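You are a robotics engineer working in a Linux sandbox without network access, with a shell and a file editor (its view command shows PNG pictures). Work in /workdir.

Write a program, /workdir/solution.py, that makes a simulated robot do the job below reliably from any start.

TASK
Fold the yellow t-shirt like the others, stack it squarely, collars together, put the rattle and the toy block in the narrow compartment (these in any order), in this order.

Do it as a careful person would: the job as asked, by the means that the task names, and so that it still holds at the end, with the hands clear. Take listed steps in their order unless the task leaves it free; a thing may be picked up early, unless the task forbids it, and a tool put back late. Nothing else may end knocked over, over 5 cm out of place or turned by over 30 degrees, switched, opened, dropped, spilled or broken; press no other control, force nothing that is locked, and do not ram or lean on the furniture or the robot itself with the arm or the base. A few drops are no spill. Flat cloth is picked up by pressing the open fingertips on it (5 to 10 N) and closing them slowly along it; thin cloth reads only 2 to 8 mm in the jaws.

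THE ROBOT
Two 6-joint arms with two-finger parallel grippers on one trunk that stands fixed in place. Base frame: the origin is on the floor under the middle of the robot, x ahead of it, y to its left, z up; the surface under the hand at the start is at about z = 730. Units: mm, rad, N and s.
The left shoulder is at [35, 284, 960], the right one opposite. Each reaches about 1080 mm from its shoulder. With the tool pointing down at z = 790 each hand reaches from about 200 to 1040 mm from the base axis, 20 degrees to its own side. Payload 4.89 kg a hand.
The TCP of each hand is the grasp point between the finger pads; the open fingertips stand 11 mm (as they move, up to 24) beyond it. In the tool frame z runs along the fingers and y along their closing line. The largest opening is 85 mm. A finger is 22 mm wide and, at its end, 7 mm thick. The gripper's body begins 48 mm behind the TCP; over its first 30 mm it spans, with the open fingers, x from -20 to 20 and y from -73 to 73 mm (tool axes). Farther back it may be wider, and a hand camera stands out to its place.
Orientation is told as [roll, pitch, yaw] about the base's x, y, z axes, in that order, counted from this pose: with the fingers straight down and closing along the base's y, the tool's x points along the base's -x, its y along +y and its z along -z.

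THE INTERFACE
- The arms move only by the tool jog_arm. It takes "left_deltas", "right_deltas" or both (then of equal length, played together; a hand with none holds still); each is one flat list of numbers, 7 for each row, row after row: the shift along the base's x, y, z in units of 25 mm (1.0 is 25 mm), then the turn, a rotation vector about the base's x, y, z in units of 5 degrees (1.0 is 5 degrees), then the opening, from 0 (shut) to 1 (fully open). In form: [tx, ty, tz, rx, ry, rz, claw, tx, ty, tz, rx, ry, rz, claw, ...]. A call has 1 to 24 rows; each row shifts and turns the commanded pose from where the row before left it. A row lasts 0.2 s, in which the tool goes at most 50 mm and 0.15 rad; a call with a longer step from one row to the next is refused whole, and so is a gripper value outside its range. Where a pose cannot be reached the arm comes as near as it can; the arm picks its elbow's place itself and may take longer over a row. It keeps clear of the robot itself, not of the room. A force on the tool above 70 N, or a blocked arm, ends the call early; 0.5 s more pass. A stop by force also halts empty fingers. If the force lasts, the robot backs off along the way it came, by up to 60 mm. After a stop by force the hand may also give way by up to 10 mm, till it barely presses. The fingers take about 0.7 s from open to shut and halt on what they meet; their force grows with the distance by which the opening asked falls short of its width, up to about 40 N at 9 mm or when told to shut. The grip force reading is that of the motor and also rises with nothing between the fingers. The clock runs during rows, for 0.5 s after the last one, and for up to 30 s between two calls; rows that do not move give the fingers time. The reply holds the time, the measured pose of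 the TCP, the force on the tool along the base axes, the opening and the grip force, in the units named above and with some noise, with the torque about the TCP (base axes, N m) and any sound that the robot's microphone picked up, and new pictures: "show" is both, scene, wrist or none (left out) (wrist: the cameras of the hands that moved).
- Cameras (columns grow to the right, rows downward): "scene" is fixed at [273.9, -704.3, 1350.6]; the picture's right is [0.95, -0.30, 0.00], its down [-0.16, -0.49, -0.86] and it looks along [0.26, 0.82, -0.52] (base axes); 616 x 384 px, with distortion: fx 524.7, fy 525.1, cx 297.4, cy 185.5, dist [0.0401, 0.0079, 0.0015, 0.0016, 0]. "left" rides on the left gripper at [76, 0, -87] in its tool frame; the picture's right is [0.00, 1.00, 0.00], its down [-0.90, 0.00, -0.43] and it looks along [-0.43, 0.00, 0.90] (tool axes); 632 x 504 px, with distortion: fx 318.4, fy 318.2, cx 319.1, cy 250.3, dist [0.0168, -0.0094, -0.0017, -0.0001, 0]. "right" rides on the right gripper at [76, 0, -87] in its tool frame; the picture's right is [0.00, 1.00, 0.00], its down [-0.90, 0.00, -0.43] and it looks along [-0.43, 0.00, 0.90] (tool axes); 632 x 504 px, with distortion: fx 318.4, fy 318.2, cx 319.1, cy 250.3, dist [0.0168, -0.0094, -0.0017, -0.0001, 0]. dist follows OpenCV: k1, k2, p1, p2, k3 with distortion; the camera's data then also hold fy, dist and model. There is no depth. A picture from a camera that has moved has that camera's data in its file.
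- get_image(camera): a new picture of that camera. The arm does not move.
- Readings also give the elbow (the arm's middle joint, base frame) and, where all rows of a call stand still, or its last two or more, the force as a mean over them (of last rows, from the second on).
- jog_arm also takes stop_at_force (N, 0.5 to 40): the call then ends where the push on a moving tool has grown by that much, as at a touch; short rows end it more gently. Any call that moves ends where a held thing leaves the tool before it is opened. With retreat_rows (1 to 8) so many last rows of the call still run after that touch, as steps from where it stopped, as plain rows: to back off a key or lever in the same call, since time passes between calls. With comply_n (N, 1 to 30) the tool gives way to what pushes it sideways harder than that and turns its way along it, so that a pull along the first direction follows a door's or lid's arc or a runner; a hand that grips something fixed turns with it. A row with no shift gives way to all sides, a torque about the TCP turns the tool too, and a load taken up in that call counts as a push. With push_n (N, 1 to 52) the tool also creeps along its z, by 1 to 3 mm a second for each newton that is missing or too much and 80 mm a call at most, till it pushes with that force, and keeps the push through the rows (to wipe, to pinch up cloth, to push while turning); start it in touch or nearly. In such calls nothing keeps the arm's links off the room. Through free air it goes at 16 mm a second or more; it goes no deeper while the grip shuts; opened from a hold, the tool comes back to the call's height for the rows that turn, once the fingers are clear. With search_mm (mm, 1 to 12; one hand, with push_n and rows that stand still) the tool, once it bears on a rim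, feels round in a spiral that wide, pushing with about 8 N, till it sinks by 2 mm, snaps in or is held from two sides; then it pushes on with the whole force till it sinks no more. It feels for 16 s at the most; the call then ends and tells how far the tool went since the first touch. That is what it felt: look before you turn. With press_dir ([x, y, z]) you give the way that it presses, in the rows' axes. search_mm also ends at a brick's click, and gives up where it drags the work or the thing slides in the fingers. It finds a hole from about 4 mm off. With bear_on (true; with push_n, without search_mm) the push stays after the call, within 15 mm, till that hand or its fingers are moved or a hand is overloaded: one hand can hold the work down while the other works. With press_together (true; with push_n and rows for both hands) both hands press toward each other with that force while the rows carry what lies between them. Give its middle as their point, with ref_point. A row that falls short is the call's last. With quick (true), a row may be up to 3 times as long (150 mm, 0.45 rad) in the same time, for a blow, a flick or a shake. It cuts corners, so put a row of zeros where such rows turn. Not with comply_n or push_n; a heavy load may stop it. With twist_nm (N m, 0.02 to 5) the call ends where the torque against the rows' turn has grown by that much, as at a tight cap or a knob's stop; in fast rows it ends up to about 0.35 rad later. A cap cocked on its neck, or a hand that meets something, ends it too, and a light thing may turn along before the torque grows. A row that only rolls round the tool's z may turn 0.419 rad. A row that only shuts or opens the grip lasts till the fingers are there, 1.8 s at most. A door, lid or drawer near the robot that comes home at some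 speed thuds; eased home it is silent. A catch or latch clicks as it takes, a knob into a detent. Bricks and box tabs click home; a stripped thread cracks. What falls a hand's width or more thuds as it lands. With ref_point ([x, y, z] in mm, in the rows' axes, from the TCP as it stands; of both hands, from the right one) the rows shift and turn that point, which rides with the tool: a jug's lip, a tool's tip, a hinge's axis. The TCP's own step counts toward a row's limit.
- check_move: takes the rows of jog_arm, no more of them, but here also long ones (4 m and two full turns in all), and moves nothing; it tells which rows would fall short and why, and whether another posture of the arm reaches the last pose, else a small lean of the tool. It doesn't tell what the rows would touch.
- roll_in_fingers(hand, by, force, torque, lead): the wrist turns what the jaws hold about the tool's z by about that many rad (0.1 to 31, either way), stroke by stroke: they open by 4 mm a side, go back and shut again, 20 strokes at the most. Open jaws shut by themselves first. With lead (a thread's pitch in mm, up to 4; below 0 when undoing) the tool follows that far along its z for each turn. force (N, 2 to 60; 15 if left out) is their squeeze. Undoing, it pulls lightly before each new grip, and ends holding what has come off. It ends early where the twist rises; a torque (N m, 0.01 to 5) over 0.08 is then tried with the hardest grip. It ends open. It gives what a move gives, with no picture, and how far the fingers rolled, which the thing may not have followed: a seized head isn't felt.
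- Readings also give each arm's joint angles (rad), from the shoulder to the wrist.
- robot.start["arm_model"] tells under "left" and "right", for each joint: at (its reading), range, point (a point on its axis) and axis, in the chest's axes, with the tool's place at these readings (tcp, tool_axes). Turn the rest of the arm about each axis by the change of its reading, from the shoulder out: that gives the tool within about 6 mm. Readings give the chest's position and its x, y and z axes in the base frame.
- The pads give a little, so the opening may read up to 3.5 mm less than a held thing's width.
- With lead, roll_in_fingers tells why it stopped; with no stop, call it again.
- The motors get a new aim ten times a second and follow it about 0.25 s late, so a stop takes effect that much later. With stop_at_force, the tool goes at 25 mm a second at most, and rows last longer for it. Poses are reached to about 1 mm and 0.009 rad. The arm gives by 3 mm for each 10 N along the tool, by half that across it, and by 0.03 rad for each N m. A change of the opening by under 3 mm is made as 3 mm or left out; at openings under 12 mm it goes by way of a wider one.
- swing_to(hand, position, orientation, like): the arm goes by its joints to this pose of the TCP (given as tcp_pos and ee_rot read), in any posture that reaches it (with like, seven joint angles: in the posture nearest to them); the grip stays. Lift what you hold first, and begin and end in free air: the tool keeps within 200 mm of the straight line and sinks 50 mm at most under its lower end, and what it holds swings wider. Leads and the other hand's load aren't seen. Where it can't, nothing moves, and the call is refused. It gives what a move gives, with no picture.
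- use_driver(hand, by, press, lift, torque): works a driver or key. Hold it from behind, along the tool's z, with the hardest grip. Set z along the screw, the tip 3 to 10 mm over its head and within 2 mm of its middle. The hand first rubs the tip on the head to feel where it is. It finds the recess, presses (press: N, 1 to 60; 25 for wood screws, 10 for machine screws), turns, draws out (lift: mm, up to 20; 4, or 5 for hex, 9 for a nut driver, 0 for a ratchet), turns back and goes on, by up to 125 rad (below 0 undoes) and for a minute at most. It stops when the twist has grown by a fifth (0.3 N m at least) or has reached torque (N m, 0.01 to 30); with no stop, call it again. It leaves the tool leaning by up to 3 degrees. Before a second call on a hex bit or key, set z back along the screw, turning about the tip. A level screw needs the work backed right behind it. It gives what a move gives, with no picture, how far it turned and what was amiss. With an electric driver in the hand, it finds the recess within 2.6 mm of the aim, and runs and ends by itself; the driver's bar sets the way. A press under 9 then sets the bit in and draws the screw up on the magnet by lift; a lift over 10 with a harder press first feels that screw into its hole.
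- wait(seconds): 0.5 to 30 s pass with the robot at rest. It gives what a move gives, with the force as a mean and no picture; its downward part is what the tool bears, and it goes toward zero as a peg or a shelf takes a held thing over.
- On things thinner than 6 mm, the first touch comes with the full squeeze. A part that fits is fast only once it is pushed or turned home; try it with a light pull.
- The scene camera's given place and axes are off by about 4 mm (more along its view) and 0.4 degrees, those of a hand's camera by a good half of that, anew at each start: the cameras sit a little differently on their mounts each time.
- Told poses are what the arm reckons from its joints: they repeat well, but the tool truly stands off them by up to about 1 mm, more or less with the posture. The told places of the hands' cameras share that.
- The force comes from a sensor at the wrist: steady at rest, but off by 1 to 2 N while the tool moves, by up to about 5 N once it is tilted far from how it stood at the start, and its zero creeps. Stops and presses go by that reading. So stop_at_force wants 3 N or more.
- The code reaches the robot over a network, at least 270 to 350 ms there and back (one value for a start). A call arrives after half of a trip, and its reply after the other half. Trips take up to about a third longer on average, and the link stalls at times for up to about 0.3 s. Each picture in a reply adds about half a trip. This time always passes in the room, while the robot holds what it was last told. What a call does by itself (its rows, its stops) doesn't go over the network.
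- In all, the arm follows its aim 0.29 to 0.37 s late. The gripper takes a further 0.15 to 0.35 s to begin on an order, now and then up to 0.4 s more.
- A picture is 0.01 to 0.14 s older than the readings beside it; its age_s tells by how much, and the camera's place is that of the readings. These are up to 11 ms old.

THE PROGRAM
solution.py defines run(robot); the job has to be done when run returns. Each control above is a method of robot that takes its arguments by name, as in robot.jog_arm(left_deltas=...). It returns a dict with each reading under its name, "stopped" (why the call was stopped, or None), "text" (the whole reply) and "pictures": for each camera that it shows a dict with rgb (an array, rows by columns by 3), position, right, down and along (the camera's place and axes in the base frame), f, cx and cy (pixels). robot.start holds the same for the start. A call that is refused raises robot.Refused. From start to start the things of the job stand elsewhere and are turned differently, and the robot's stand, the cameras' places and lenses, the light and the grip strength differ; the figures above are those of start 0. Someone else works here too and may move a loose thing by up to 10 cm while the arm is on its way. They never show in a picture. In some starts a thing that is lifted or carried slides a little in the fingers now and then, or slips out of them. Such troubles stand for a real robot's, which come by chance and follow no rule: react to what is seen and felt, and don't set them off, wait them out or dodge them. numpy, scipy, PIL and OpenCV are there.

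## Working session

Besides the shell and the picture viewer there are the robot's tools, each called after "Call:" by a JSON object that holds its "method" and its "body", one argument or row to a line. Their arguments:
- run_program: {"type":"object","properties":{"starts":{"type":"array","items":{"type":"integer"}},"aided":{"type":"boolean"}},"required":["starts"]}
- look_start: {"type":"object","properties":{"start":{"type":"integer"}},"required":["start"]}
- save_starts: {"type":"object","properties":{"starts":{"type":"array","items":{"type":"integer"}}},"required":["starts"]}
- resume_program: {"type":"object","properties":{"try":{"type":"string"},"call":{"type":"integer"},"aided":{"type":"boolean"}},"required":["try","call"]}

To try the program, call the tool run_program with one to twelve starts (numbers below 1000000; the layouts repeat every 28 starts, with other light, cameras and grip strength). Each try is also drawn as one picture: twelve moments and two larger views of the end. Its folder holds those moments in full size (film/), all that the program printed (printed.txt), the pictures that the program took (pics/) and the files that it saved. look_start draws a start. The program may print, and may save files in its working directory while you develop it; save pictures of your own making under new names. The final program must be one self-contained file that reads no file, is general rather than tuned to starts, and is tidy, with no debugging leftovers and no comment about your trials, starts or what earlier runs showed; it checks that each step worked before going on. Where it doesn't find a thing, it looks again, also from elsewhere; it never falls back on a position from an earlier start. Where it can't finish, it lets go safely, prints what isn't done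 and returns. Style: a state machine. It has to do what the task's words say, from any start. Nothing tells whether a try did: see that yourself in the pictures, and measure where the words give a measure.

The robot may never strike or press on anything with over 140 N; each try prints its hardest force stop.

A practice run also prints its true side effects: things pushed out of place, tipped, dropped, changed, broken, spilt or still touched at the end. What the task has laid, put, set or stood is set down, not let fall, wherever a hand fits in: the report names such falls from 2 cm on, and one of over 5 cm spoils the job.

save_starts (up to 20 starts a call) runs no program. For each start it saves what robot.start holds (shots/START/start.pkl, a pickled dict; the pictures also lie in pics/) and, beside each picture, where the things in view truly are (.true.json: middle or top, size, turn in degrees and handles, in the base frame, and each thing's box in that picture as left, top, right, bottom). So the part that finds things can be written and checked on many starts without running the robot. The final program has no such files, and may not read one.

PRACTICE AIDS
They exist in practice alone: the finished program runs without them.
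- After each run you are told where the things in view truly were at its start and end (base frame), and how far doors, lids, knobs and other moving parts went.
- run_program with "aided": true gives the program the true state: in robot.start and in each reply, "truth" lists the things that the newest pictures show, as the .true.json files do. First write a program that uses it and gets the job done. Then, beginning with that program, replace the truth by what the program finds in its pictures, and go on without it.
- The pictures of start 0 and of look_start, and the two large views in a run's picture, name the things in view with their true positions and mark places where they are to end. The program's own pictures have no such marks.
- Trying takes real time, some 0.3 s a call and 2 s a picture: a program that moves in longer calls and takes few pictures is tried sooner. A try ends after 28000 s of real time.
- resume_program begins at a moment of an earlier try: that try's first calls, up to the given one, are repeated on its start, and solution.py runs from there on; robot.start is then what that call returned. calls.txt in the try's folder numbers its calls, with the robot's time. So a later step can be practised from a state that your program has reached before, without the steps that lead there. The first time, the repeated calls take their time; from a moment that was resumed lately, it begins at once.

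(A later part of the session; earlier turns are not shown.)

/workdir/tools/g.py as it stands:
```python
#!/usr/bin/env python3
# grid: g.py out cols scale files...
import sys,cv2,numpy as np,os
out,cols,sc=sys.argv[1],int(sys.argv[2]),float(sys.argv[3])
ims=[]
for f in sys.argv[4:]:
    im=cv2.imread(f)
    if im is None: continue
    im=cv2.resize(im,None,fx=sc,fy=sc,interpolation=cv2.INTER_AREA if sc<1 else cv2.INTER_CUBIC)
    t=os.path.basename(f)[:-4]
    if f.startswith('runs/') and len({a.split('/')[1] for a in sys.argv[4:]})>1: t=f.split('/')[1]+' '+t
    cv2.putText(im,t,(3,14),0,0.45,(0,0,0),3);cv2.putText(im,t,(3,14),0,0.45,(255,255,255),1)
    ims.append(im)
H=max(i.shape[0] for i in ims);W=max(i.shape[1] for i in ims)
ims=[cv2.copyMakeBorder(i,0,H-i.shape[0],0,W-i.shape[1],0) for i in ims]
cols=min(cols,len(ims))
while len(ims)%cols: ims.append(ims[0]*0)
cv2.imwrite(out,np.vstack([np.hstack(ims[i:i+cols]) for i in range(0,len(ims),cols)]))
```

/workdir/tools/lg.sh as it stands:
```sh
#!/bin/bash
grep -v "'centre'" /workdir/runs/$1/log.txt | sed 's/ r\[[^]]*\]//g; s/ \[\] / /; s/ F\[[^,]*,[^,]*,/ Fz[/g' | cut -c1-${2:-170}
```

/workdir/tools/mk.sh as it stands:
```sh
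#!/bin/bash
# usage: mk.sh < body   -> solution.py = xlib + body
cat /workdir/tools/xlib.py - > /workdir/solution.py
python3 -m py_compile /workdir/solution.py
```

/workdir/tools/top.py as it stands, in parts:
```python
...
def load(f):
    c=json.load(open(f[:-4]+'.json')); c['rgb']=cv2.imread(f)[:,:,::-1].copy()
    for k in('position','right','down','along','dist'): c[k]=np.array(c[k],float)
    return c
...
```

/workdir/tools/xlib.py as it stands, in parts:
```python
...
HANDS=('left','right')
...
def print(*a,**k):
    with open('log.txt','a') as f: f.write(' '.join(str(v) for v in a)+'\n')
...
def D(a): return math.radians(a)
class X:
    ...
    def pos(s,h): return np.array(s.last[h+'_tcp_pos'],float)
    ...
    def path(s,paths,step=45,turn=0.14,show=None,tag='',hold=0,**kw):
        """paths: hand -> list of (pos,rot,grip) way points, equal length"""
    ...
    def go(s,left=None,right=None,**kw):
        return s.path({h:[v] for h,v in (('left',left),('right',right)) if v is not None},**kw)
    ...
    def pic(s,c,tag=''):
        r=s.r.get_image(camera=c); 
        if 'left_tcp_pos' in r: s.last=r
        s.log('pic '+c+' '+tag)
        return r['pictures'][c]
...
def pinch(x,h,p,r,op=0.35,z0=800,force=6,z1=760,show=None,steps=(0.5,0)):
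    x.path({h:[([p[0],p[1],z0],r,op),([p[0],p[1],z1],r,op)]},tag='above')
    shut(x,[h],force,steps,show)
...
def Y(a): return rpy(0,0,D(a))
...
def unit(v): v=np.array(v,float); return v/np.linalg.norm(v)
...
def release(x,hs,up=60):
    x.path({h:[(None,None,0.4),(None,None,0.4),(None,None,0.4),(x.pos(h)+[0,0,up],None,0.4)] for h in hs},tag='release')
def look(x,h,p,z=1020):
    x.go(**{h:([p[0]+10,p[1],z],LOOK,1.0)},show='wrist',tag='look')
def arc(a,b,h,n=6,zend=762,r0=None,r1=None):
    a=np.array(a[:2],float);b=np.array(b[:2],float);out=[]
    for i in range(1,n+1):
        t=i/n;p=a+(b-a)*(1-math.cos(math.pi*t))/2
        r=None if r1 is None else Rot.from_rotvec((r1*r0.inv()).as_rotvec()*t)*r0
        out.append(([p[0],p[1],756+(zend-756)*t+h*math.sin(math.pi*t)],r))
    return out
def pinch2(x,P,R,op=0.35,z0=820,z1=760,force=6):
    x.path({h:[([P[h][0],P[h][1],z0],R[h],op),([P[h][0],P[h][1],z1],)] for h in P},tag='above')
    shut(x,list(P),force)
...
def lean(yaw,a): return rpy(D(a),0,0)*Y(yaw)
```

```bash
cd /workdir; tail -1 runs/014_start2/calls.txt; tools/lg.sh 014_start2 150 | tail -8; tail -1 runs/014_start2/log.txt; python3 tools/top.py tmp/a.png 745 270 520 -20 230 2.4 $(ls runs/014_start2/pics/*_left.png | tail -1); python3 tools/g.py tmp/b.png 2 1 tmp/a.png $(ls runs/014_start2/pics/*_scene.png | tail -1)
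```

```text
46 162.5 s jog_arm
 t=137.9 l p[630.2, 200.5, 899.7] Fz[ -0.2] w85.3 g0.1 r p[630.4, -50.2, 900.2] Fz[ -0.2] w34.3 g0.1  [117s]
above t=139.9 l p[632.2, 155.3, 760.2] Fz[ 0.3] w29.9 g0.0 r p[630.1, 41.1, 760.8] Fz[ 0.9] w29.1 g0.1  [120s]
close t=147.8 l p[631.8, 154.3, 757.0] Fz[ 7.0] w5.2 g6.5 r p[630.2, 41.6, 758.8] Fz[ 5.2] w2.9 g31.7  [159s]
 t=152.0 l p[325.4, 158.4, 772.4] Fz[ 0.4] w5.2 g6.0 r p[325.4, 40.6, 772.8] Fz[ 0.2] w2.9 g31.2  [180s]
release t=154.8 l p[325.3, 158.5, 832.3] Fz[ -0.4] w34.3 g0.0 r p[324.5, 40.2, 832.7] Fz[ -0.4] w34.1 g0.0  [194s]
 t=157.2 l p[400.2, 299.5, 949.6] Fz[ -0.4] w34.3 g0.1 r p[400.3, -199.1, 950.7] Fz[ -0.4] w34.1 g0.0  [200s]
 t=159.9 l p[400.2, 299.5, 949.6] Fz[ -0.2] w34.3 g0.1 r p[420.2, -330.4, 999.5] Fz[ -0.6] w34.1 g0.1  [202s]
look t=162.5 l p[409.9, 98.7, 999.8] Fz[ -0.1] w85.3 g0.0 r p[420.3, -330.4, 999.4] Fz[ -0.2] w34.1 g0.1  [205s]
     {'centre': [397.0, 101.0, 744.0], 'corners': [[302.0, 29.0, 750.0], [468.0, 32.0, 747.0], [468.0, 176.0, 745.0], [302.0, 167.0, 737.0]], 'top_z': 770.0, 'own_corners': [[301.0, 130.0, 732.0], [300.0, 68.0, 732.0], [405.0, 73.0, 737.0], [378.0, 142.0, 745.0]], 'lies_open': 0.28, 'neck': [321.0, 105.0, 732.0]}
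```

View /workdir/tmp/b.png

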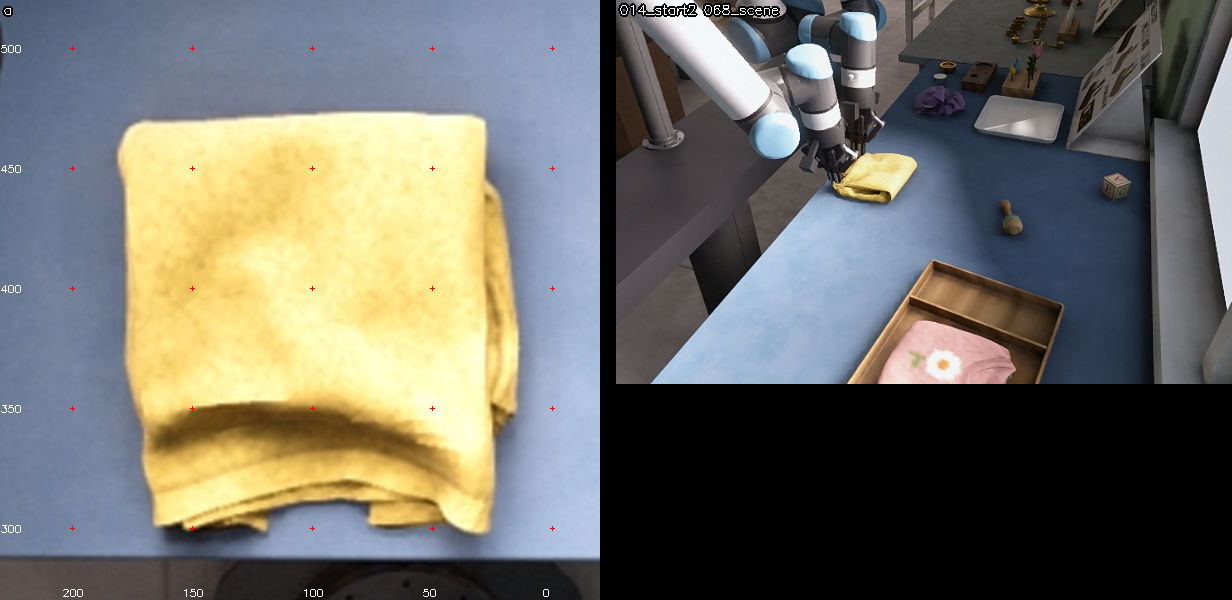

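```bash
cd /workdir; tools/mk.sh <<'E'
def run(robot):
    x=X(robot)
    x.go(left=([380,620,1050],Y(0)))
    x.go(right=([460,102,880],Y(90)))
    pinch(x,'right',[458,102],Y(90),op=0.55,z0=820,z1=768,force=7,show='wrist')
    x.path({'right':[([440,102,830],),([400,102,900],),([390,102,990],)]},step=30,hold=2,show='scene')
    c=np.array([696,-350]);d=np.array([0.995,-0.105])
    P=lambda a,z:[*(c+a*d),z]
    x.path({'right':[(P(100,990),Y(84))]},step=35,hold=3,show='scene')
    x.path({'right':[(P(100,955),),(P(20,890),)]},step=20,show='scene')
    x.path({'right':[(P(-75,806),)]},step=20,show='both')
    x.path({'right':[(None,None,0.5)]*3+[(P(-75,880),None,0.5)]},tag='release')
    look(x,'right',c,1030)
    x.pic('scene')
E
```

```text
(no output)
```

Call:
{"method": "resume_program", "body": {
  "try": "runs/014_start2",
  "call": 46,
  "aided": true
}}

```text
start 2: the program ran to its end; ended at 198 s after 11 calls; force stops 0; side effects: none; picture: runs/015_start2/film.png
truly, at the start (base frame, mm): baby t-shirt middle [414.0, -217.0, 753.0], its own corners (two of the hem, then the upper outer ends) [[456.0, -157.0, 765.0], [474.0, -307.0, 732.0], [320.0, -242.0, 731.0], [437.0, -139.0, 757.0]], the middle of its top edge [452.0, -146.0, 732.0], 25% lying open; rattle middle [708.0, 54.0, 748.0], turned 21.0 degrees; narrow compartment top [714.0, -190.0, 735.0], turned -97.0 degrees; toy block middle [902.0, 224.0, 750.0], turned 135.0 degrees; folded baby t-shirt middle [696.0, -350.0, 765.0], turned -96.0 degrees; folded baby t-shirt middle [693.0, -352.0, 745.0], turned -99.0 degrees; gift tray middle [700.0, -299.0, 743.0], turned -97.0 degrees; square plate middle [650.0, 490.0, 738.0], turned -90.0 degrees; napkin middle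 [413.0, 498.0, 748.0], its own corners [[438.0, 519.0, 731.0], [476.0, 453.0, 769.0], [411.0, 461.0, 781.0], [396.0, 587.0, 731.0]], 15% lying open; boxwood sprig middle [643.0, 641.0, 798.0], turned -90.0 degrees
truly, at the end (base frame, mm): baby t-shirt middle [710.0, -355.0, 792.0], its own corners (two of the hem, then the upper outer ends) [[730.0, -370.0, 777.0], [721.0, -410.0, 776.0], [741.0, -422.0, 794.0], [796.0, -299.0, 745.0]], the middle of its top edge [756.0, -349.0, 777.0], 28% lying open; rattle middle [708.0, 54.0, 748.0], turned 21.0 degrees; narrow compartment top [714.0, -190.0, 735.0], turned -97.0 degrees; toy block middle [902.0, 224.0, 750.0], turned 135.0 degrees; folded baby t-shirt middle [696.0, -350.0, 765.0], turned -96.0 degrees; folded baby t-shirt middle [693.0, -352.0, 745.0], turned -99.0 degrees; gift tray middle [700.0, -299.0, 743.0], turned -97.0 degrees; napkin middle [413.0, 498.0, 748.0], its own corners [[438.0, 519.0, 731.0], [476.0, 453.0, 769.0], [411.0, 461.0, 781.0], [396.0, 587.0, 731.0]], 15% lying open; walnut block middle [485.0, 708.0, 745.0], turned -90.0 degrees; billy button flower middle [589.0, 673.0, 769.0], turned -90.0 degrees; stem vase middle [590.0, 738.0, 770.0], turned -90.0 degrees; stem rack middle [615.0, 708.0, 745.0], turned -90.0 degrees; square plate middle [650.0, 490.0, 738.0], turned -90.0 degrees
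```

```bash
cd /workdir; R=015_start2; tail -1 runs/$R/calls.txt; tools/lg.sh $R 150 | tail -10; tail -1 runs/$R/log.txt; python3 tools/top.py tmp/a.png 790 570 830 -490 -220 2.0 $(ls runs/$R/pics/*_right.png | tail -1); python3 tools/g.py tmp/b.png 3 0.9 tmp/a.png $(ls runs/$R/pics/*_scene.png | tail -5)
```

```text
57 198.1 s get_image
 t=169.5 l p[380.3, 619.9, 1050.4] Fz[ 0.2] w85.3 g0.1 r p[459.7, 101.6, 879.8] Fz[ 0.0] w34.1 g0.0  [95s]
above t=171.4 l p[380.4, 619.7, 1050.4] Fz[ 0.1] w85.3 g0.0 r p[458.8, 102.4, 768.2] Fz[ 0.6] w46.8 g0.0  [97s]
close t=176.2 l p[380.3, 619.7, 1050.5] Fz[ -0.1] w85.3 g0.0 r p[459.1, 102.5, 759.2] Fz[ 6.3] w4.7 g33.6  [128s]
 t=179.8 l p[380.4, 619.7, 1050.4] Fz[ -0.1] w85.3 g0.1 r p[389.3, 101.4, 986.6] Fz[ -0.8] w3.9 g33.5  [168s]
 t=185.2 l p[380.4, 619.7, 1050.4] Fz[ 0.2] w85.3 g0.0 r p[796.3, -361.7, 990.2] Fz[ -0.2] w3.6 g33.9  [223s]
 t=187.9 l p[380.4, 619.7, 1050.4] Fz[ -0.4] w85.3 g0.1 r p[715.6, -351.6, 890.2] Fz[ 0.0] w3.1 g34.0  [252s]
 t=190.6 l p[380.3, 619.7, 1050.4] Fz[ 0.4] w85.3 g0.0 r p[622.5, -341.9, 808.3] Fz[ 4.0] w3.1 g33.7  [276s]
release t=194.3 l p[380.3, 619.7, 1050.4] Fz[ 0.1] w85.3 g0.1 r p[619.3, -342.4, 877.8] Fz[ -0.3] w42.1 g0.1  [298s]
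look t=197.6 l p[380.2, 619.8, 1050.5] Fz[ 0.4] w85.3 g0.1 r p[706.7, -350.0, 1029.4] Fz[ 0.1] w85.3 g0.0  [302s]
pic scene  t=197.6 l p[380.2, 619.8, 1050.5] Fz[ 0.4] w85.3 g0.1 r p[706.7, -350.0, 1029.4] Fz[ 0.1] w85.3 g0.0  [303s]
     {'centre': [710.0, -355.0, 792.0], 'corners': [[773.0, -438.0, 795.0], [794.0, -283.0, 743.0], [661.0, -278.0, 788.0], [620.0, -380.0, 796.0]], 'top_z': 826.0, 'own_corners': [[730.0, -370.0, 777.0], [721.0, -410.0, 776.0], [741.0, -422.0, 794.0], [796.0, -299.0, 745.0]], 'lies_open': 0.28, 'neck': [756.0, -349.0, 777.0]}
```

View /workdir/tmp/b.png

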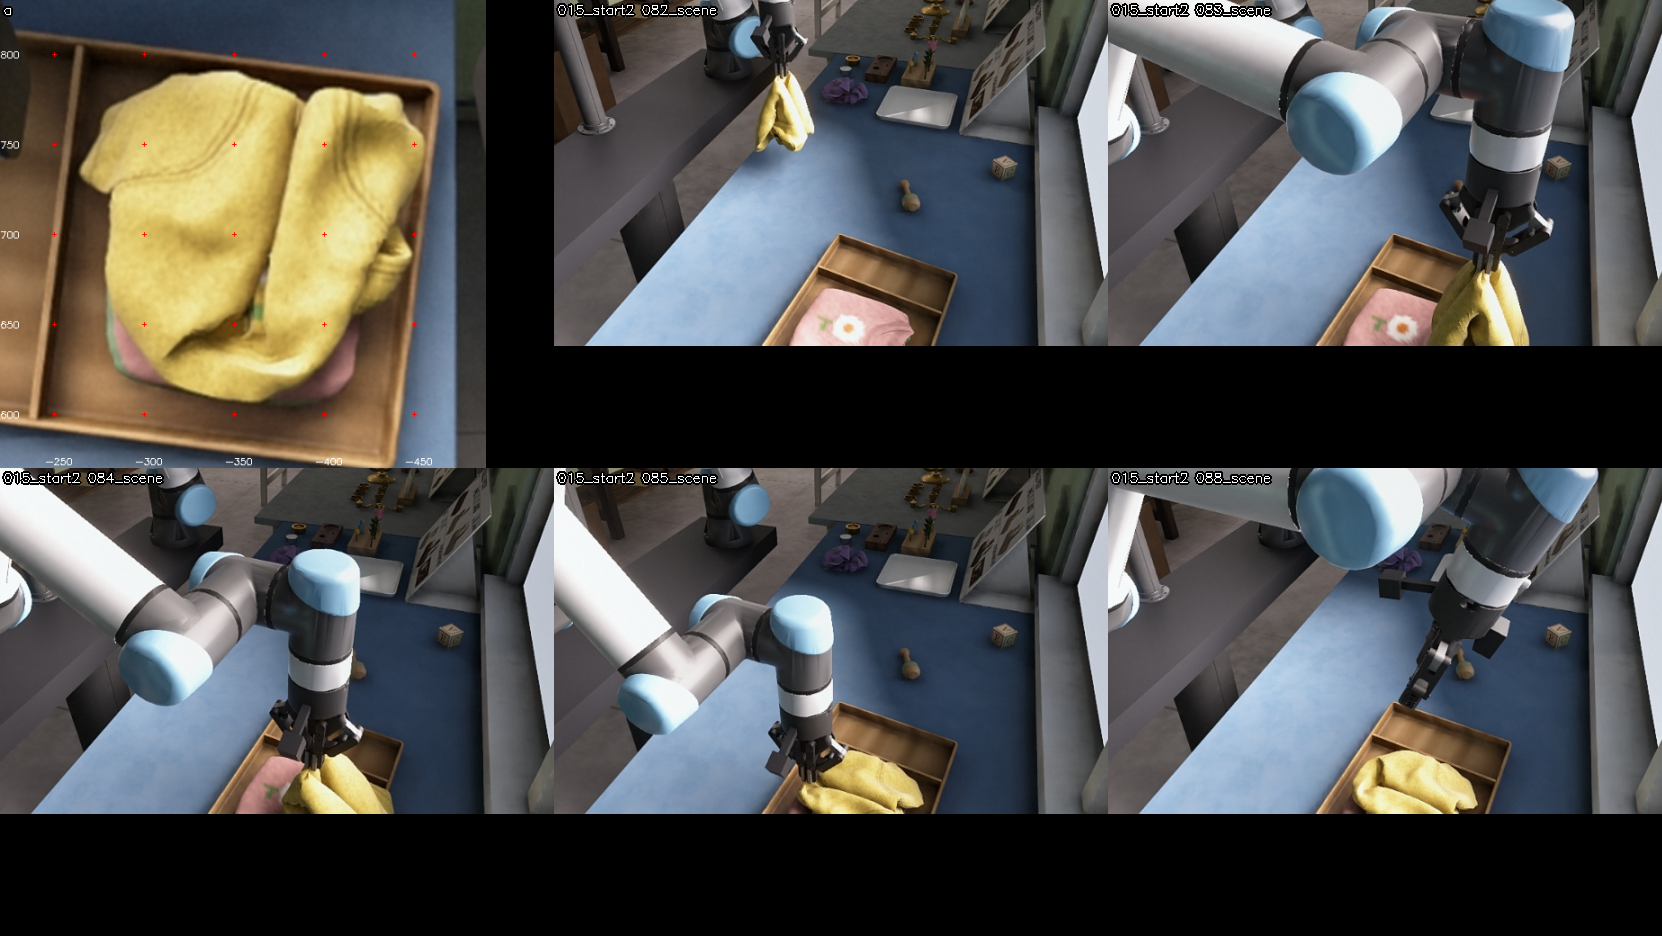

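```bash
cd /workdir; cat > tools/lay.py <<'E'
import json,glob,numpy as np
def things(s):
    T={}
    for f in glob.glob(f'/workdir/shots/{s}/pics/000_*.true.json'):
        for t in json.load(open(f))['things']:
            k=t['name']
            if k=='folded baby t-shirt' and t['centre'][2]<755: k='lower'
            T[k]=t
    return T
E
python3 - <<'E'
import sys;sys.path.insert(0,'tools')
from lay import *
import pickle
for s in range(28):
    T=things(s)
    p=T.get('folded baby t-shirt'); 
    F=T['square plate']['centre'][0]-362 if 'square plate' in T else T['napkin']['centre'][0]-125 if 'napkin' in T else -1
    if p is None: print(s,F,'nopile',T.get('gift tray',{}).get('centre'));continue
    c=np.array(p['centre'][:2]);a=np.radians(p['yaw']+90);d=np.array([np.cos(a),np.sin(a)]);n=np.array([-d[1],d[0]])
    L=np.array([60,420]);Rr=np.array([60,-420])
    f=lambda q,B:int(np.linalg.norm(q-B))
    print(s,'F',int(F),'pile',c.astype(int),int(p['yaw']+90),'L: nearleft',f(c-75*d+60*n,L),'midleft',f(c+60*n,L),'farleft',f(c+75*d+60*n,L),'R far',f(c+75*d,Rr),'| shirt',[int(v) for v in T['baby t-shirt']['centre'][:2]] if 'baby t-shirt' in T else None,'rat',[int(v) for v in T['rattle']['centre'][:2]] if 'rattle' in T else None,'blk',[int(v) for v in T['toy block']['centre'][:2]] if 'toy block' in T else None,'py',int(T['square plate']['centre'][1]) if 'square plate' in T else None)
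E
```

```text
0 F 288 pile [ 696 -248] -7 L: nearleft 826 midleft 885 farleft 946 R far 728 | shirt [420, -149] rat [728, 197] blk [597, 210] py 490
1 F 488 pile [ 869 -162] 2 L: nearleft 900 midleft 961 farleft 1023 R far 921 | shirt [628, -180] rat [1045, 66] blk [849, 222] py None
2 F 288 pile [ 696 -350] -6 L: nearleft 903 midleft 957 farleft 1014 R far 713 | shirt [414, -217] rat [708, 54] blk [902, 224] py 490
3 F 438 pile [ 854 -276] 8 L: nearleft 961 midleft 1011 farleft 1063 R far 881 | shirt [574, -260] rat [896, 131] blk [733, 136] py 440
4 F 388 pile [ 807 -206] 7 L: nearleft 879 midleft 931 farleft 986 R far 851 | shirt [518, -124] rat [905, 137] blk [760, 128] py 590
5 F 438 pile [ 852 -312] 16 L: nearleft 988 midleft 1027 farleft 1070 R far 873 | shirt [553, -290] rat [981, 45] blk [802, 258] py 440
6 F 388 pile [ 797 -345] -2 L: nearleft 966 midleft 1021 farleft 1078 R far 815 | shirt [532, -231] rat [958, 7] blk [858, 224] py None
7 F -1 pile [713  56] 3 L: nearleft 652 midleft 717 farleft 784 R far 871 | shirt [408, 216] rat [677, 362] blk [895, 265] py None
8 F 338 pile [ 738 -276] -10 L: nearleft 875 midleft 937 farleft 1001 R far 763 | shirt [479, -191] rat [785, 45] blk [695, 125] py 440
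9 F 238 pile [ 662 -375] -2 L: nearleft 903 midleft 951 farleft 1002 R far 678 | shirt [378, -275] rat [829, -79] blk [607, 67] py 440
10 F 488 pile [ 873 -356] -6 L: nearleft 1027 midleft 1088 farleft 1150 R far 889 | shirt [616, -183] rat [1030, -59] blk [828, 105] py None
11 F 238 pile [ 678 -235] 7 L: nearleft 808 midleft 852 farleft 901 R far 719 | shirt [368, -73] rat [755, 85] blk [822, 150] py 540
12 F 338 pile [ 728 -208] 9 L: nearleft 823 midleft 870 farleft 920 R far 775 | shirt [471, -170] rat [848, 109] blk [719, 156] py 540
13 F 438 pile [ 847 -321] 0 L: nearleft 985 midleft 1040 farleft 1098 R far 867 | shirt [581, -261] rat [982, 3] blk [830, 96] py None
14 F 238 pile [ 653 -202] 12 L: nearleft 769 midleft 808 farleft 852 R far 706 | shirt [364, -167] rat [714, 125] blk [658, 235] py 540
15 F 288 pile [ 666 -239] 4 L: nearleft 801 midleft 849 farleft 900 R far 705 | shirt [402, -219] rat [671, 202] blk [712, 76] py 490
16 F 188 pile [ 601 -180] -7 L: nearleft 711 midleft 769 farleft 830 R far 657 | shirt [323, -119] rat [626, 160] blk [581, 311] py 590
17 F 188 pile [ 593 -172] -19 L: nearleft 702 midleft 769 farleft 837 R far 643 | shirt [316, -68] rat [690, 245] blk [679, 383] py 590
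18 F 338 pile [ 741 -351] -2 L: nearleft 933 midleft 985 farleft 1041 R far 758 | shirt [491, -214] rat [861, 56] blk [836, 171] py 440
19 F 488 pile [ 926 -356] 12 L: nearleft 1070 midleft 1114 farleft 1162 R far 942 | shirt [620, -177] rat [866, 22] blk [1073, 182] py 440
20 F 188 pile [ 553 -261] 2 L: nearleft 749 midleft 791 farleft 838 R far 590 | shirt [313, -121] rat [703, 19] blk [807, 0] py 490
21 F 388 pile [ 797 -372] 14 L: nearleft 993 midleft 1029 farleft 1069 R far 812 | shirt [516, -337] rat [804, 62] blk [940, 146] py None
22 F -1 pile [ 555 -217] -1 L: nearleft 713 midleft 760 farleft 812 R far 604 | shirt [340, -156] rat [573, 106] blk [803, 82] py None
23 F 388 pile [ 824 -172] -1 L: nearleft 870 midleft 931 farleft 995 R far 874 | shirt [526, -37] rat [912, 212] blk [824, 414] py 590
24 F -1 pile [ 666 -238] 3 L: nearleft 800 midleft 849 farleft 901 R far 705 | shirt [405, -134] rat [908, -42] blk [914, 67] py None
25 F 388 pile [ 788 -151] 3 L: nearleft 829 midleft 886 farleft 947 R far 848 | shirt [508, -112] rat [891, 237] blk [791, 188] py 590
26 F 388 pile [ 836 -209] 12 L: nearleft 905 midleft 953 farleft 1004 R far 879 | shirt [493, -113] rat [820, 316] blk [974, 223] py 590
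27 F -1 pile [687 162] -13 L: nearleft 596 midleft 670 farleft 745 R far 899 | shirt [411, 226] rat [708, 533] blk [807, 583] py None
```

```bash
cd /workdir; cat >> tools/xlib.py <<'E'
BASE={'left':np.array([60,420,960.]),'right':np.array([60,-420,960.])}
def stretch(h,p,r):
    z=r.apply([0,0,-1.]); w=np.array(p,float)-242*z-BASE[h]
    s=1 if h=='left' else -1
    a=math.atan2(w[1],w[0])+s*math.asin(min(1,133/np.hypot(w[0],w[1])))
    f=np.array([math.cos(a),math.sin(a),0]); n=np.array([-f[1],f[0],0])
    e=unit(np.cross(z,n)); 
    if e@f<0 and z[2]<0: e=-e
    q=w-100*e
    return math.hypot(q@f,q[2])
def reach(h,p,r,lim=800):
    d=unit([p[0]-BASE[h][0],p[1]-BASE[h][1],0]); ax=np.cross([0,0,-1.],d)
    for t in range(0,56,2):
        q=Rot.from_rotvec(ax*D(t))*r
        if stretch(h,p,q)<lim: break
    return q
E
python3 - <<'E'
import sys;sys.path.insert(0,'/workdir/tools')
from xlib import *
import builtins
for t in (0,20,30,45,55,65):
  for z in (805,900,990):
    d=unit([0.8,-0.6,0]);q=Rot.from_rotvec(np.cross([0,0,-1.],d)*D(t))
    r=max(r for r in range(800,1200) if stretch('left',[60+d[0]*r,420+d[1]*r,z],q)<812)
    builtins.print(t,z,r,end=' | ')
  builtins.print()
E
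tools/mk.sh <<'E'
def run(robot):
    x=X(robot)
    yc=99
    R={'left':lean(-90,-10),'right':lean(90,10)}
    x.go(left=([630,200,900],R['left']),right=([630,-50,900],R['right']))
    P={'left':[632,156],'right':[630,41]}
    pinch2(x,P,R)
    x.path({'left':arc(P['left'],[343,158],115,n=8,zend=775),'right':arc(P['right'],[343,41],115,n=8,zend=775)})
    release(x,HANDS)
    x.go(left=([400,300,950],Y(-60)),right=([400,-200,950],Y(60)))
    look(x,'left',[400,yc],1000)
    x.go(left=([330,200,900],R['left']),right=([330,-20,900],R['right']))
    P={'left':[328,156],'right':[328,44]}
    pinch2(x,P,R,op=0.6,z1=768,force=8)
    x.path({h:[([345,P[h][1],830],),([400,P[h][1],920],),([430,P[h][1],990],)] for h in HANDS},step=30,hold=2,show='scene')
    c=np.array([696,-350]);d=np.array([0.995,-0.105]);n=np.array([0.105,0.995])
    def W(h,a,z):
        p=[*(c+a*d+(56 if h=='left' else -56)*n),z]
        return (p,reach(h,p,Y(-6)*R[h]))
    x.path({h:[W(h,-90,990)] for h in HANDS},step=35,hold=3,show='scene')
    x.path({h:[W(h,-90,950),W(h,-20,900)] for h in HANDS},step=20,show='scene')
    x.path({h:[W(h,30,860),W(h,70,815)] for h in HANDS},step=20,show='both')
    x.path({h:[(None,None,0.45)]*3+[(x.pos(h)+[0,0,80],None,0.45)] for h in HANDS},tag='release')
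    x.go(left=([500,100,1000],Y(-60)))
    look(x,'right',c,1030)
    x.pic('scene')
E
```

```text
0 805 917 | 0 900 901 | 0 990 875 | 
20 805 997 | 20 900 987 | 20 990 967 | 
30 805 1029 | 30 900 1023 | 30 990 1007 | 
45 805 1062 | 45 900 1063 | 45 990 1053 | 
55 805 1072 | 55 900 1078 | 55 990 1073 | 
65 805 1071 | 65 900 1082 | 65 990 1083 | 
```

Call:
{"method": "resume_program", "body": {
  "try": "runs/012_start2",
  "call": 38,
  "aided": true
}}

```text
start 2: the program ran to its end; ended at 197 s after 18 calls; force stops 0; side effects: none; picture: runs/016_start2/film.png
truly, at the start (base frame, mm): baby t-shirt middle [414.0, -217.0, 753.0], its own corners (two of the hem, then the upper outer ends) [[456.0, -157.0, 765.0], [474.0, -307.0, 732.0], [320.0, -242.0, 731.0], [437.0, -139.0, 757.0]], the middle of its top edge [452.0, -146.0, 732.0], 25% lying open; rattle middle [708.0, 54.0, 748.0], turned 21.0 degrees; narrow compartment top [714.0, -190.0, 735.0], turned -97.0 degrees; toy block middle [902.0, 224.0, 750.0], turned 135.0 degrees; folded baby t-shirt middle [696.0, -350.0, 765.0], turned -96.0 degrees; folded baby t-shirt middle [693.0, -352.0, 745.0], turned -99.0 degrees; gift tray middle [700.0, -299.0, 743.0], turned -97.0 degrees; square plate middle [650.0, 490.0, 738.0], turned -90.0 degrees; napkin middle [413.0, 498.0, 748.0], its own corners [[438.0, 519.0, 731.0], [476.0, 453.0, 769.0], [411.0, 461.0, 781.0], [396.0, 587.0, 731.0]], 15% lying open; boxwood sprig middle [643.0, 641.0, 798.0], turned -90.0 degrees
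truly, at the end (base frame, mm): baby t-shirt middle [633.0, -333.0, 768.0], its own corners (two of the hem, then the upper outer ends) [[807.0, -341.0, 793.0], [764.0, -397.0, 820.0], [560.0, -343.0, 753.0], [551.0, -270.0, 753.0]], the middle of its top edge [493.0, -290.0, 732.0], 51% lying open; rattle middle [708.0, 54.0, 748.0], turned 21.0 degrees; narrow compartment top [714.0, -190.0, 735.0], turned -97.0 degrees; toy block middle [902.0, 224.0, 750.0], turned 135.0 degrees; folded baby t-shirt middle [696.0, -350.0, 765.0], turned -96.0 degrees; folded baby t-shirt middle [693.0, -352.0, 745.0], turned -99.0 degrees; gift tray middle [700.0, -299.0, 743.0], turned -97.0 degrees
```

```bash
cd /workdir; R=016_start2; tail -1 runs/$R/calls.txt; tools/lg.sh $R 200 | tail -12; grep centre runs/$R/log.txt | sed -n '1p;$p'; python3 tools/top.py tmp/a.png 790 570 830 -490 -220 2.0 $(ls runs/$R/pics/*_right.png | tail -1); python3 tools/g.py tmp/b.png 3 0.9 tmp/a.png $(ls runs/$R/pics/*_scene.png | tail -5)
```

```text
56 196.6 s get_image
look t=159.7 l p[409.9, 98.2, 999.9] Fz[ -0.1] w85.3 g0.0 r p[399.7, -199.7, 949.9] Fz[ -0.5] w34.1 g0.1  [71s]
 t=163.3 l p[329.7, 200.9, 899.8] Fz[ 0.0] w85.3 g0.0 r p[330.6, -19.1, 900.0] Fz[ 0.2] w34.1 g0.0  [73s]
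above t=165.3 l p[328.5, 155.4, 768.5] Fz[ 0.0] w51.2 g0.0 r p[327.8, 43.3, 768.0] Fz[ 0.3] w50.7 g0.1  [75s]
close t=172.6 l p[328.7, 153.2, 760.2] Fz[ 8.1] w5.2 g7.9 r p[327.9, 44.7, 760.6] Fz[ 7.8] w3.6 g33.5  [120s]
 t=176.1 l p[429.1, 156.4, 987.5] Fz[ -1.0] w4.7 g6.3 r p[429.8, 44.8, 986.7] Fz[ -0.5] w3.1 g33.8  [138s]
 t=180.6 l p[612.8, -284.7, 989.9] Fz[ 0.0] w4.7 g5.6 r p[600.9, -396.3, 989.5] Fz[ -0.2] w3.1 g33.9  [157s]
 t=183.2 l p[681.4, -291.8, 900.2] Fz[ 0.0] w4.4 g5.8 r p[670.1, -403.8, 899.6] Fz[ 0.2] w3.1 g34.0  [171s]
 t=186.0 l p[771.5, -302.0, 815.3] Fz[ -0.4] w4.4 g5.6 r p[759.9, -413.3, 815.9] Fz[ 0.9] w3.1 g34.0  [188s]
release t=189.2 l p[771.5, -302.4, 894.5] Fz[ -1.1] w38.5 g0.1 r p[759.1, -413.2, 895.5] Fz[ -0.5] w38.5 g0.0  [203s]
 t=192.7 l p[500.1, 99.6, 1000.3] Fz[ 0.2] w38.5 g0.0 r p[759.4, -413.3, 895.4] Fz[ -0.4] w38.5 g0.0  [207s]
look t=196.1 l p[500.4, 99.3, 1000.3] Fz[ -0.1] w38.5 g0.1 r p[706.5, -349.5, 1030.2] Fz[ 0.3] w85.3 g0.1  [211s]
pic scene  t=196.1 l p[500.4, 99.3, 1000.3] Fz[ -0.1] w38.5 g0.1 r p[706.5, -349.5, 1030.2] Fz[ 0.3] w85.3 g0.1  [212s]
     {'centre': [408.0, 101.0, 744.0], 'corners': [[328.0, 24.0, 751.0], [486.0, 33.0, 747.0], [478.0, 177.0, 749.0], [320.0, 161.0, 744.0]], 'top_z': 774.0, 'own_corners': [[320.0, 125.0, 735.0], [319.0, 67.0, 736.0], [409.0, 73.0, 737.0], [382.0, 141.0, 746.0]], 'lies_open': 0.27, 'neck': [324.0, 103.0, 732.0]}
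     {'centre': [633.0, -333.0, 768.0], 'corners': [[788.0, -426.0, 783.0], [815.0, -313.0, 764.0], [510.0, -232.0, 731.0], [481.0, -366.0, 737.0]], 'top_z': 826.0, 'own_corners': [[807.0, -341.0, 793.0], [764.0, -397.0, 820.0], [560.0, -343.0, 753.0], [551.0, -270.0, 753.0]], 'lies_open': 0.51, 'neck': [493.0, -290.0, 732.0]}
```

View /workdir/tmp/b.png

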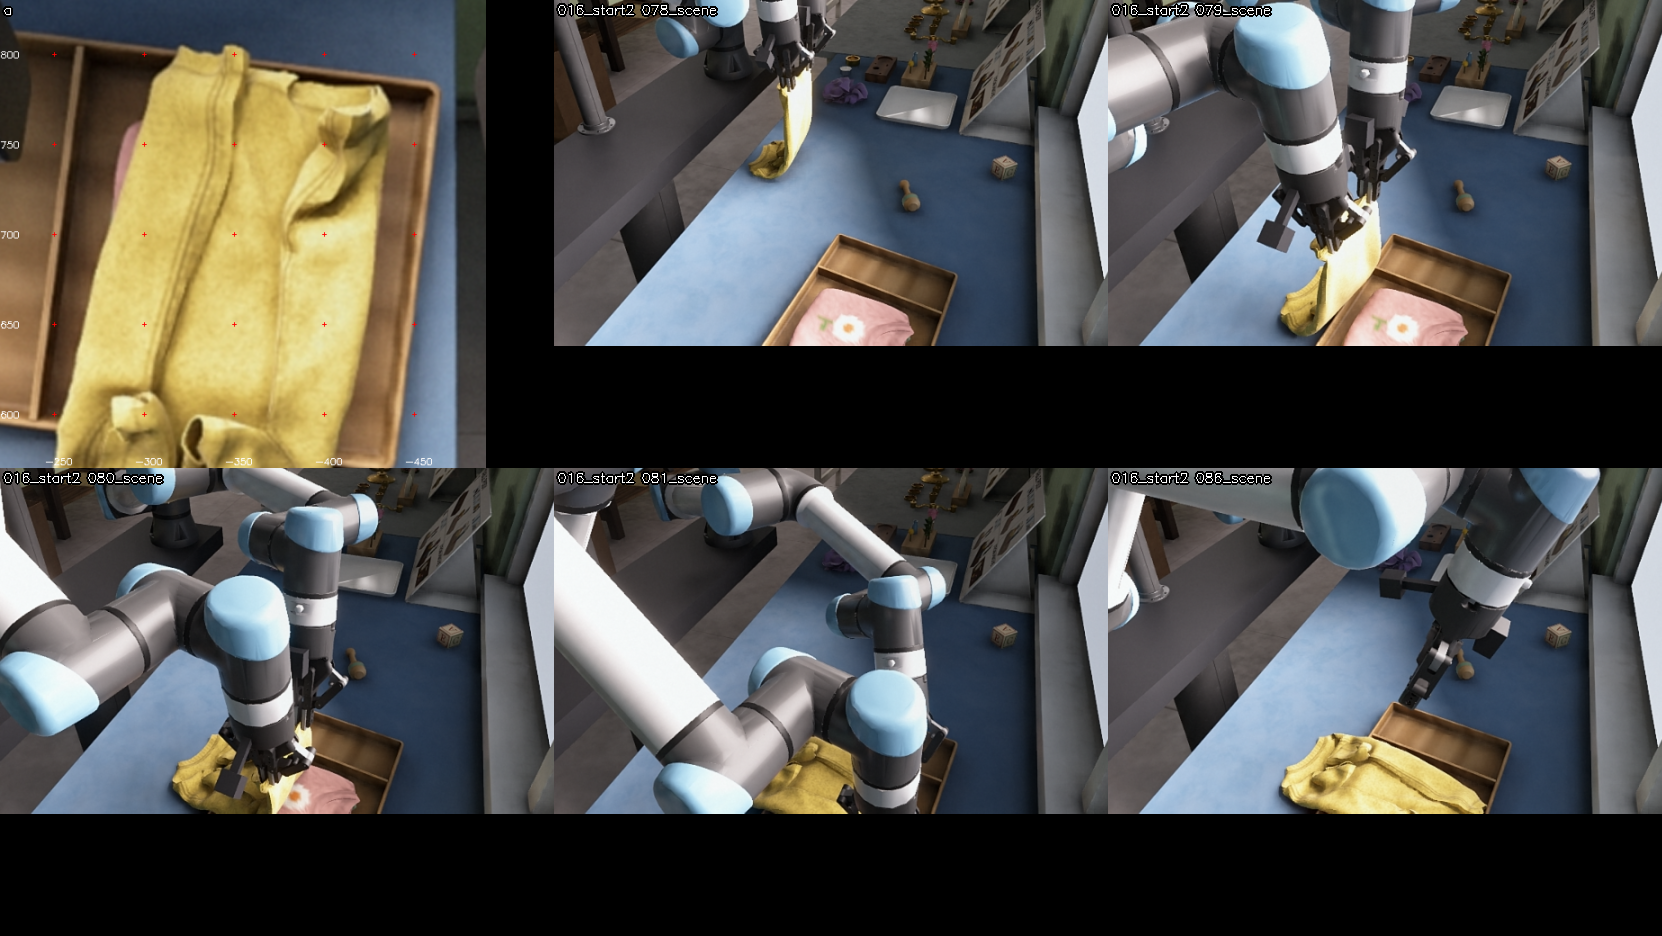

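```bash
cd /workdir; cat >> tools/xlib.py <<'E'
def tri(a,b,h,zend=766,z0=758):
    a=np.array(a[:2],float);b=np.array(b[:2],float)
    return [([*(a+(b-a)*t),z0+(zend-z0)*t+h*k],) for t,k in ((0.02,0.08),(0.36,0.92),(0.5,1),(0.64,0.92),(0.98,0.1),(1,0))]
E
tools/mk.sh <<'E'
def run(robot):
    x=X(robot)
    yc=99
    R={'left':lean(-90,-10),'right':lean(90,10)}
    x.go(left=([630,200,900],R['left']),right=([630,-50,900],R['right']))
    P={'left':[632,156],'right':[630,41]}
    pinch2(x,P,R)
    x.path({'left':tri(P['left'],[352,158],115,zend=775),'right':tri(P['right'],[352,41],115,zend=775)},step=35)
    release(x,HANDS)
    x.go(left=([400,300,950],Y(-60)),right=([400,-200,950],Y(60)))
    look(x,'left',[400,yc],1000)
    x.go(left=([330,200,900],R['left']),right=([330,-20,900],R['right']))
    P={'left':[343,156],'right':[343,44]}
    pinch2(x,P,R,op=0.7,z1=768,force=8)
    x.path({h:[([365,P[h][1],800],),([440,P[h][1],900],),([470,P[h][1],990],)] for h in HANDS},step=30,hold=2,show='scene')
    c=np.array([696,-350]);d=np.array([0.995,-0.105]);n=np.array([0.105,0.995])
    def W(h,a,z):
        p=[*(c+a*d+(56 if h=='left' else -56)*n),z]
        return (p,reach(h,p,Y(-6)*R[h]))
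    x.path({h:[W(h,-90,990)] for h in HANDS},step=35,hold=3,show='scene')
    x.path({h:[W(h,-90,950),W(h,-20,900)] for h in HANDS},step=20,show='scene')
    x.path({h:[W(h,30,860),W(h,60,815)] for h in HANDS},step=20,show='both')
    x.path({h:[(None,None,0.45)]*3+[(x.pos(h)+[0,0,80],None,0.45)] for h in HANDS},tag='release')
    x.go(left=([500,100,1000],Y(-60)))
    look(x,'right',c,1030)
    x.pic('scene')
E
```

```text
(no output)
```

Call:
{"method": "resume_program", "body": {
  "try": "runs/012_start2",
  "call": 38,
  "aided": true
}}

```text
start 2: the program ran to its end; ended at 198 s after 18 calls; force stops 0; side effects: none; picture: runs/017_start2/film.png
truly, at the start (base frame, mm): baby t-shirt middle [414.0, -217.0, 753.0], its own corners (two of the hem, then the upper outer ends) [[456.0, -157.0, 765.0], [474.0, -307.0, 732.0], [320.0, -242.0, 731.0], [437.0, -139.0, 757.0]], the middle of its top edge [452.0, -146.0, 732.0], 25% lying open; rattle middle [708.0, 54.0, 748.0], turned 21.0 degrees; narrow compartment top [714.0, -190.0, 735.0], turned -97.0 degrees; toy block middle [902.0, 224.0, 750.0], turned 135.0 degrees; folded baby t-shirt middle [696.0, -350.0, 765.0], turned -96.0 degrees; folded baby t-shirt middle [693.0, -352.0, 745.0], turned -99.0 degrees; gift tray middle [700.0, -299.0, 743.0], turned -97.0 degrees; square plate middle [650.0, 490.0, 738.0], turned -90.0 degrees; napkin middle [413.0, 498.0, 748.0], its own corners [[438.0, 519.0, 731.0], [476.0, 453.0, 769.0], [411.0, 461.0, 781.0], [396.0, 587.0, 731.0]], 15% lying open; boxwood sprig middle [643.0, 641.0, 798.0], turned -90.0 degrees
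truly, at the end (base frame, mm): baby t-shirt middle [725.0, -357.0, 791.0], its own corners (two of the hem, then the upper outer ends) [[823.0, -348.0, 770.0], [751.0, -398.0, 810.0], [709.0, -375.0, 796.0], [763.0, -327.0, 790.0]], the middle of its top edge [780.0, -365.0, 803.0], 24% lying open; rattle middle [708.0, 54.0, 748.0], turned 21.0 degrees; narrow compartment top [714.0, -190.0, 735.0], turned -97.0 degrees; toy block middle [902.0, 224.0, 750.0], turned 135.0 degrees; folded baby t-shirt middle [696.0, -350.0, 765.0], turned -96.0 degrees; folded baby t-shirt middle [693.0, -352.0, 745.0], turned -99.0 degrees; gift tray middle [700.0, -299.0, 743.0], turned -97.0 degrees
```

```bash
cd /workdir; R=017_start2; tail -1 runs/$R/calls.txt; tools/lg.sh $R 200 | grep close; grep centre runs/$R/log.txt | sed -n '1p;$p'; python3 tools/top.py tmp/a.png 790 570 830 -490 -220 2.0 $(ls runs/$R/pics/*_right.png | tail -1);python3 tools/top.py tmp/c.png 745 270 520 -20 230 2.0 $(ls runs/$R/pics/*_left.png | sed -n 2p); python3 tools/g.py tmp/b.png 3 0.8 tmp/c.png tmp/a.png $(ls runs/$R/pics/*_scene.png | tail -5 | sed 2d)
```

```text
56 197.4 s get_image
close t=148.0 l p[632.3, 154.7, 757.0] Fz[ 6.7] w4.7 g5.0 r p[630.3, 41.1, 759.0] Fz[ 5.4] w2.9 g33.4  [45s]
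close t=173.6 l p[343.6, 154.5, 761.2] Fz[ 8.1] w4.4 g33.3 r p[344.1, 46.5, 762.5] Fz[ 8.1] w6.5 g16.3  [136s]
     {'centre': [408.0, 99.0, 743.0], 'corners': [[327.0, 29.0, 740.0], [484.0, 28.0, 745.0], [485.0, 172.0, 749.0], [306.0, 152.0, 732.0]], 'top_z': 773.0, 'own_corners': [[334.0, 130.0, 735.0], [330.0, 67.0, 737.0], [401.0, 73.0, 737.0], [375.0, 144.0, 743.0]], 'lies_open': 0.29, 'neck': [317.0, 106.0, 732.0]}
     {'centre': [725.0, -357.0, 791.0], 'corners': [[807.0, -417.0, 778.0], [822.0, -304.0, 764.0], [688.0, -281.0, 784.0], [645.0, -412.0, 797.0]], 'top_z': 831.0, 'own_corners': [[823.0, -348.0, 770.0], [751.0, -398.0, 810.0], [709.0, -375.0, 796.0], [763.0, -327.0, 790.0]], 'lies_open': 0.24, 'neck': [780.0, -365.0, 803.0]}
```

View /workdir/tmp/b.png

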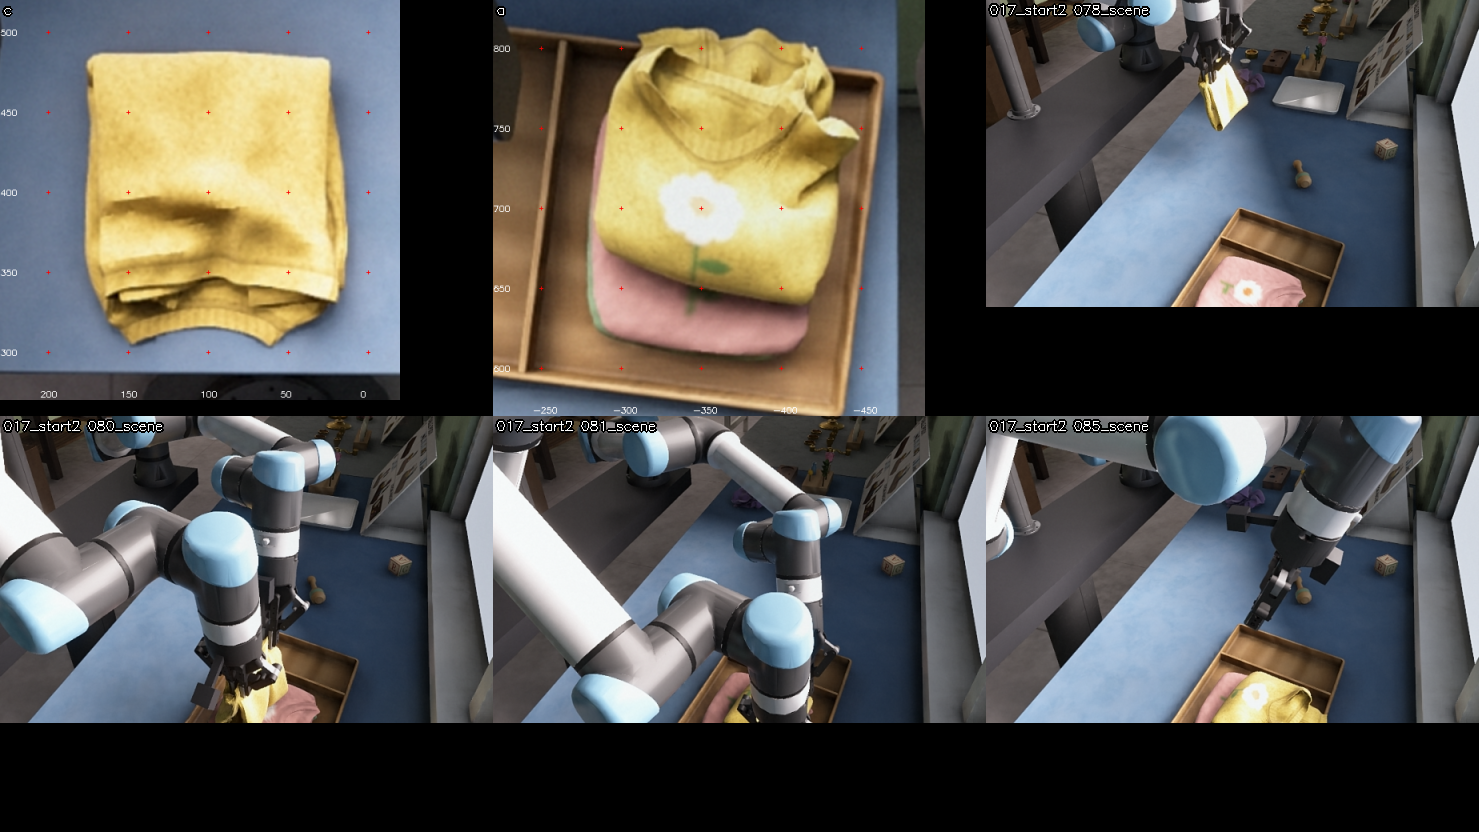

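```bash
cd /workdir; sed -n '44,47p' runs/017_start2/calls.txt; grep look runs/017_start2/log.txt | head -1 | cut -c1-40; tools/mk.sh <<'E'
def run(robot):
    x=X(robot)
    yc=99
    R={'left':lean(-90,-10),'right':lean(90,10)}
    x.go(left=([470,200,900],R['left']),right=([470,-20,900],R['right']))
    P={'left':[476,160],'right':[476,42]}
    pinch2(x,P,R,op=0.45,z1=764,force=7)
    x.path({h:[([465,P[h][1],790],),([380,P[h][1],900],),([360,P[h][1],990],)] for h in HANDS},step=30,hold=2,show='scene')
    c=np.array([696,-350]);d=np.array([0.995,-0.105]);n=np.array([0.105,0.995])
    def W(h,a,z):
        p=[*(c+a*d+(59 if h=='left' else -59)*n),z]
        return (p,reach(h,p,Y(-6)*R[h]))
    x.path({h:[W(h,-90,1000),W(h,95,1000)] for h in HANDS},step=35,hold=3,show='scene')
    x.path({h:[W(h,95,965),W(h,15,900)] for h in HANDS},step=20,show='scene')
    x.path({h:[W(h,-40,850),W(h,-78,812)] for h in HANDS},step=20,show='both')
    x.path({h:[(None,None,0.45)]*3+[(x.pos(h)+[0,0,80],None,0.45)] for h in HANDS},tag='release')
    x.go(left=([500,100,1000],Y(-60)))
    look(x,'right',c,1030)
    x.pic('scene')
E
```

```text
44 156.8 s jog_arm
45 159.5 s jog_arm
46 163.1 s jog_arm
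47 165.2 s jog_arm
look t=159.5 l p[410.3, 98.6, 1000.1] r[
```

Call:
{"method": "resume_program", "body": {
  "try": "runs/017_start2",
  "call": 45,
  "aided": true
}}

```text
start 2: the program ran to its end; ended at 198 s after 11 calls; force stops 0; side effects: none; picture: runs/018_start2/film.png
truly, at the start (base frame, mm): baby t-shirt middle [414.0, -217.0, 753.0], its own corners (two of the hem, then the upper outer ends) [[456.0, -157.0, 765.0], [474.0, -307.0, 732.0], [320.0, -242.0, 731.0], [437.0, -139.0, 757.0]], the middle of its top edge [452.0, -146.0, 732.0], 25% lying open; rattle middle [708.0, 54.0, 748.0], turned 21.0 degrees; narrow compartment top [714.0, -190.0, 735.0], turned -97.0 degrees; toy block middle [902.0, 224.0, 750.0], turned 135.0 degrees; folded baby t-shirt middle [696.0, -350.0, 765.0], turned -96.0 degrees; folded baby t-shirt middle [693.0, -352.0, 745.0], turned -99.0 degrees; gift tray middle [700.0, -299.0, 743.0], turned -97.0 degrees; square plate middle [650.0, 490.0, 738.0], turned -90.0 degrees; napkin middle [413.0, 498.0, 748.0], its own corners [[438.0, 519.0, 731.0], [476.0, 453.0, 769.0], [411.0, 461.0, 781.0], [396.0, 587.0, 731.0]], 15% lying open; boxwood sprig middle [643.0, 641.0, 798.0], turned -90.0 degrees
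truly, at the end (base frame, mm): baby t-shirt middle [680.0, -353.0, 789.0], its own corners (two of the hem, then the upper outer ends) [[732.0, -320.0, 780.0], [709.0, -410.0, 780.0], [702.0, -379.0, 795.0], [720.0, -321.0, 784.0]], the middle of its top edge [782.0, -369.0, 777.0], 31% lying open; rattle middle [708.0, 54.0, 748.0], turned 21.0 degrees; narrow compartment top [714.0, -190.0, 735.0], turned -97.0 degrees; toy block middle [902.0, 224.0, 750.0], turned 135.0 degrees; folded baby t-shirt middle [696.0, -350.0, 765.0], turned -96.0 degrees; folded baby t-shirt middle [693.0, -352.0, 745.0], turned -99.0 degrees; gift tray middle [700.0, -299.0, 743.0], turned -97.0 degrees
```

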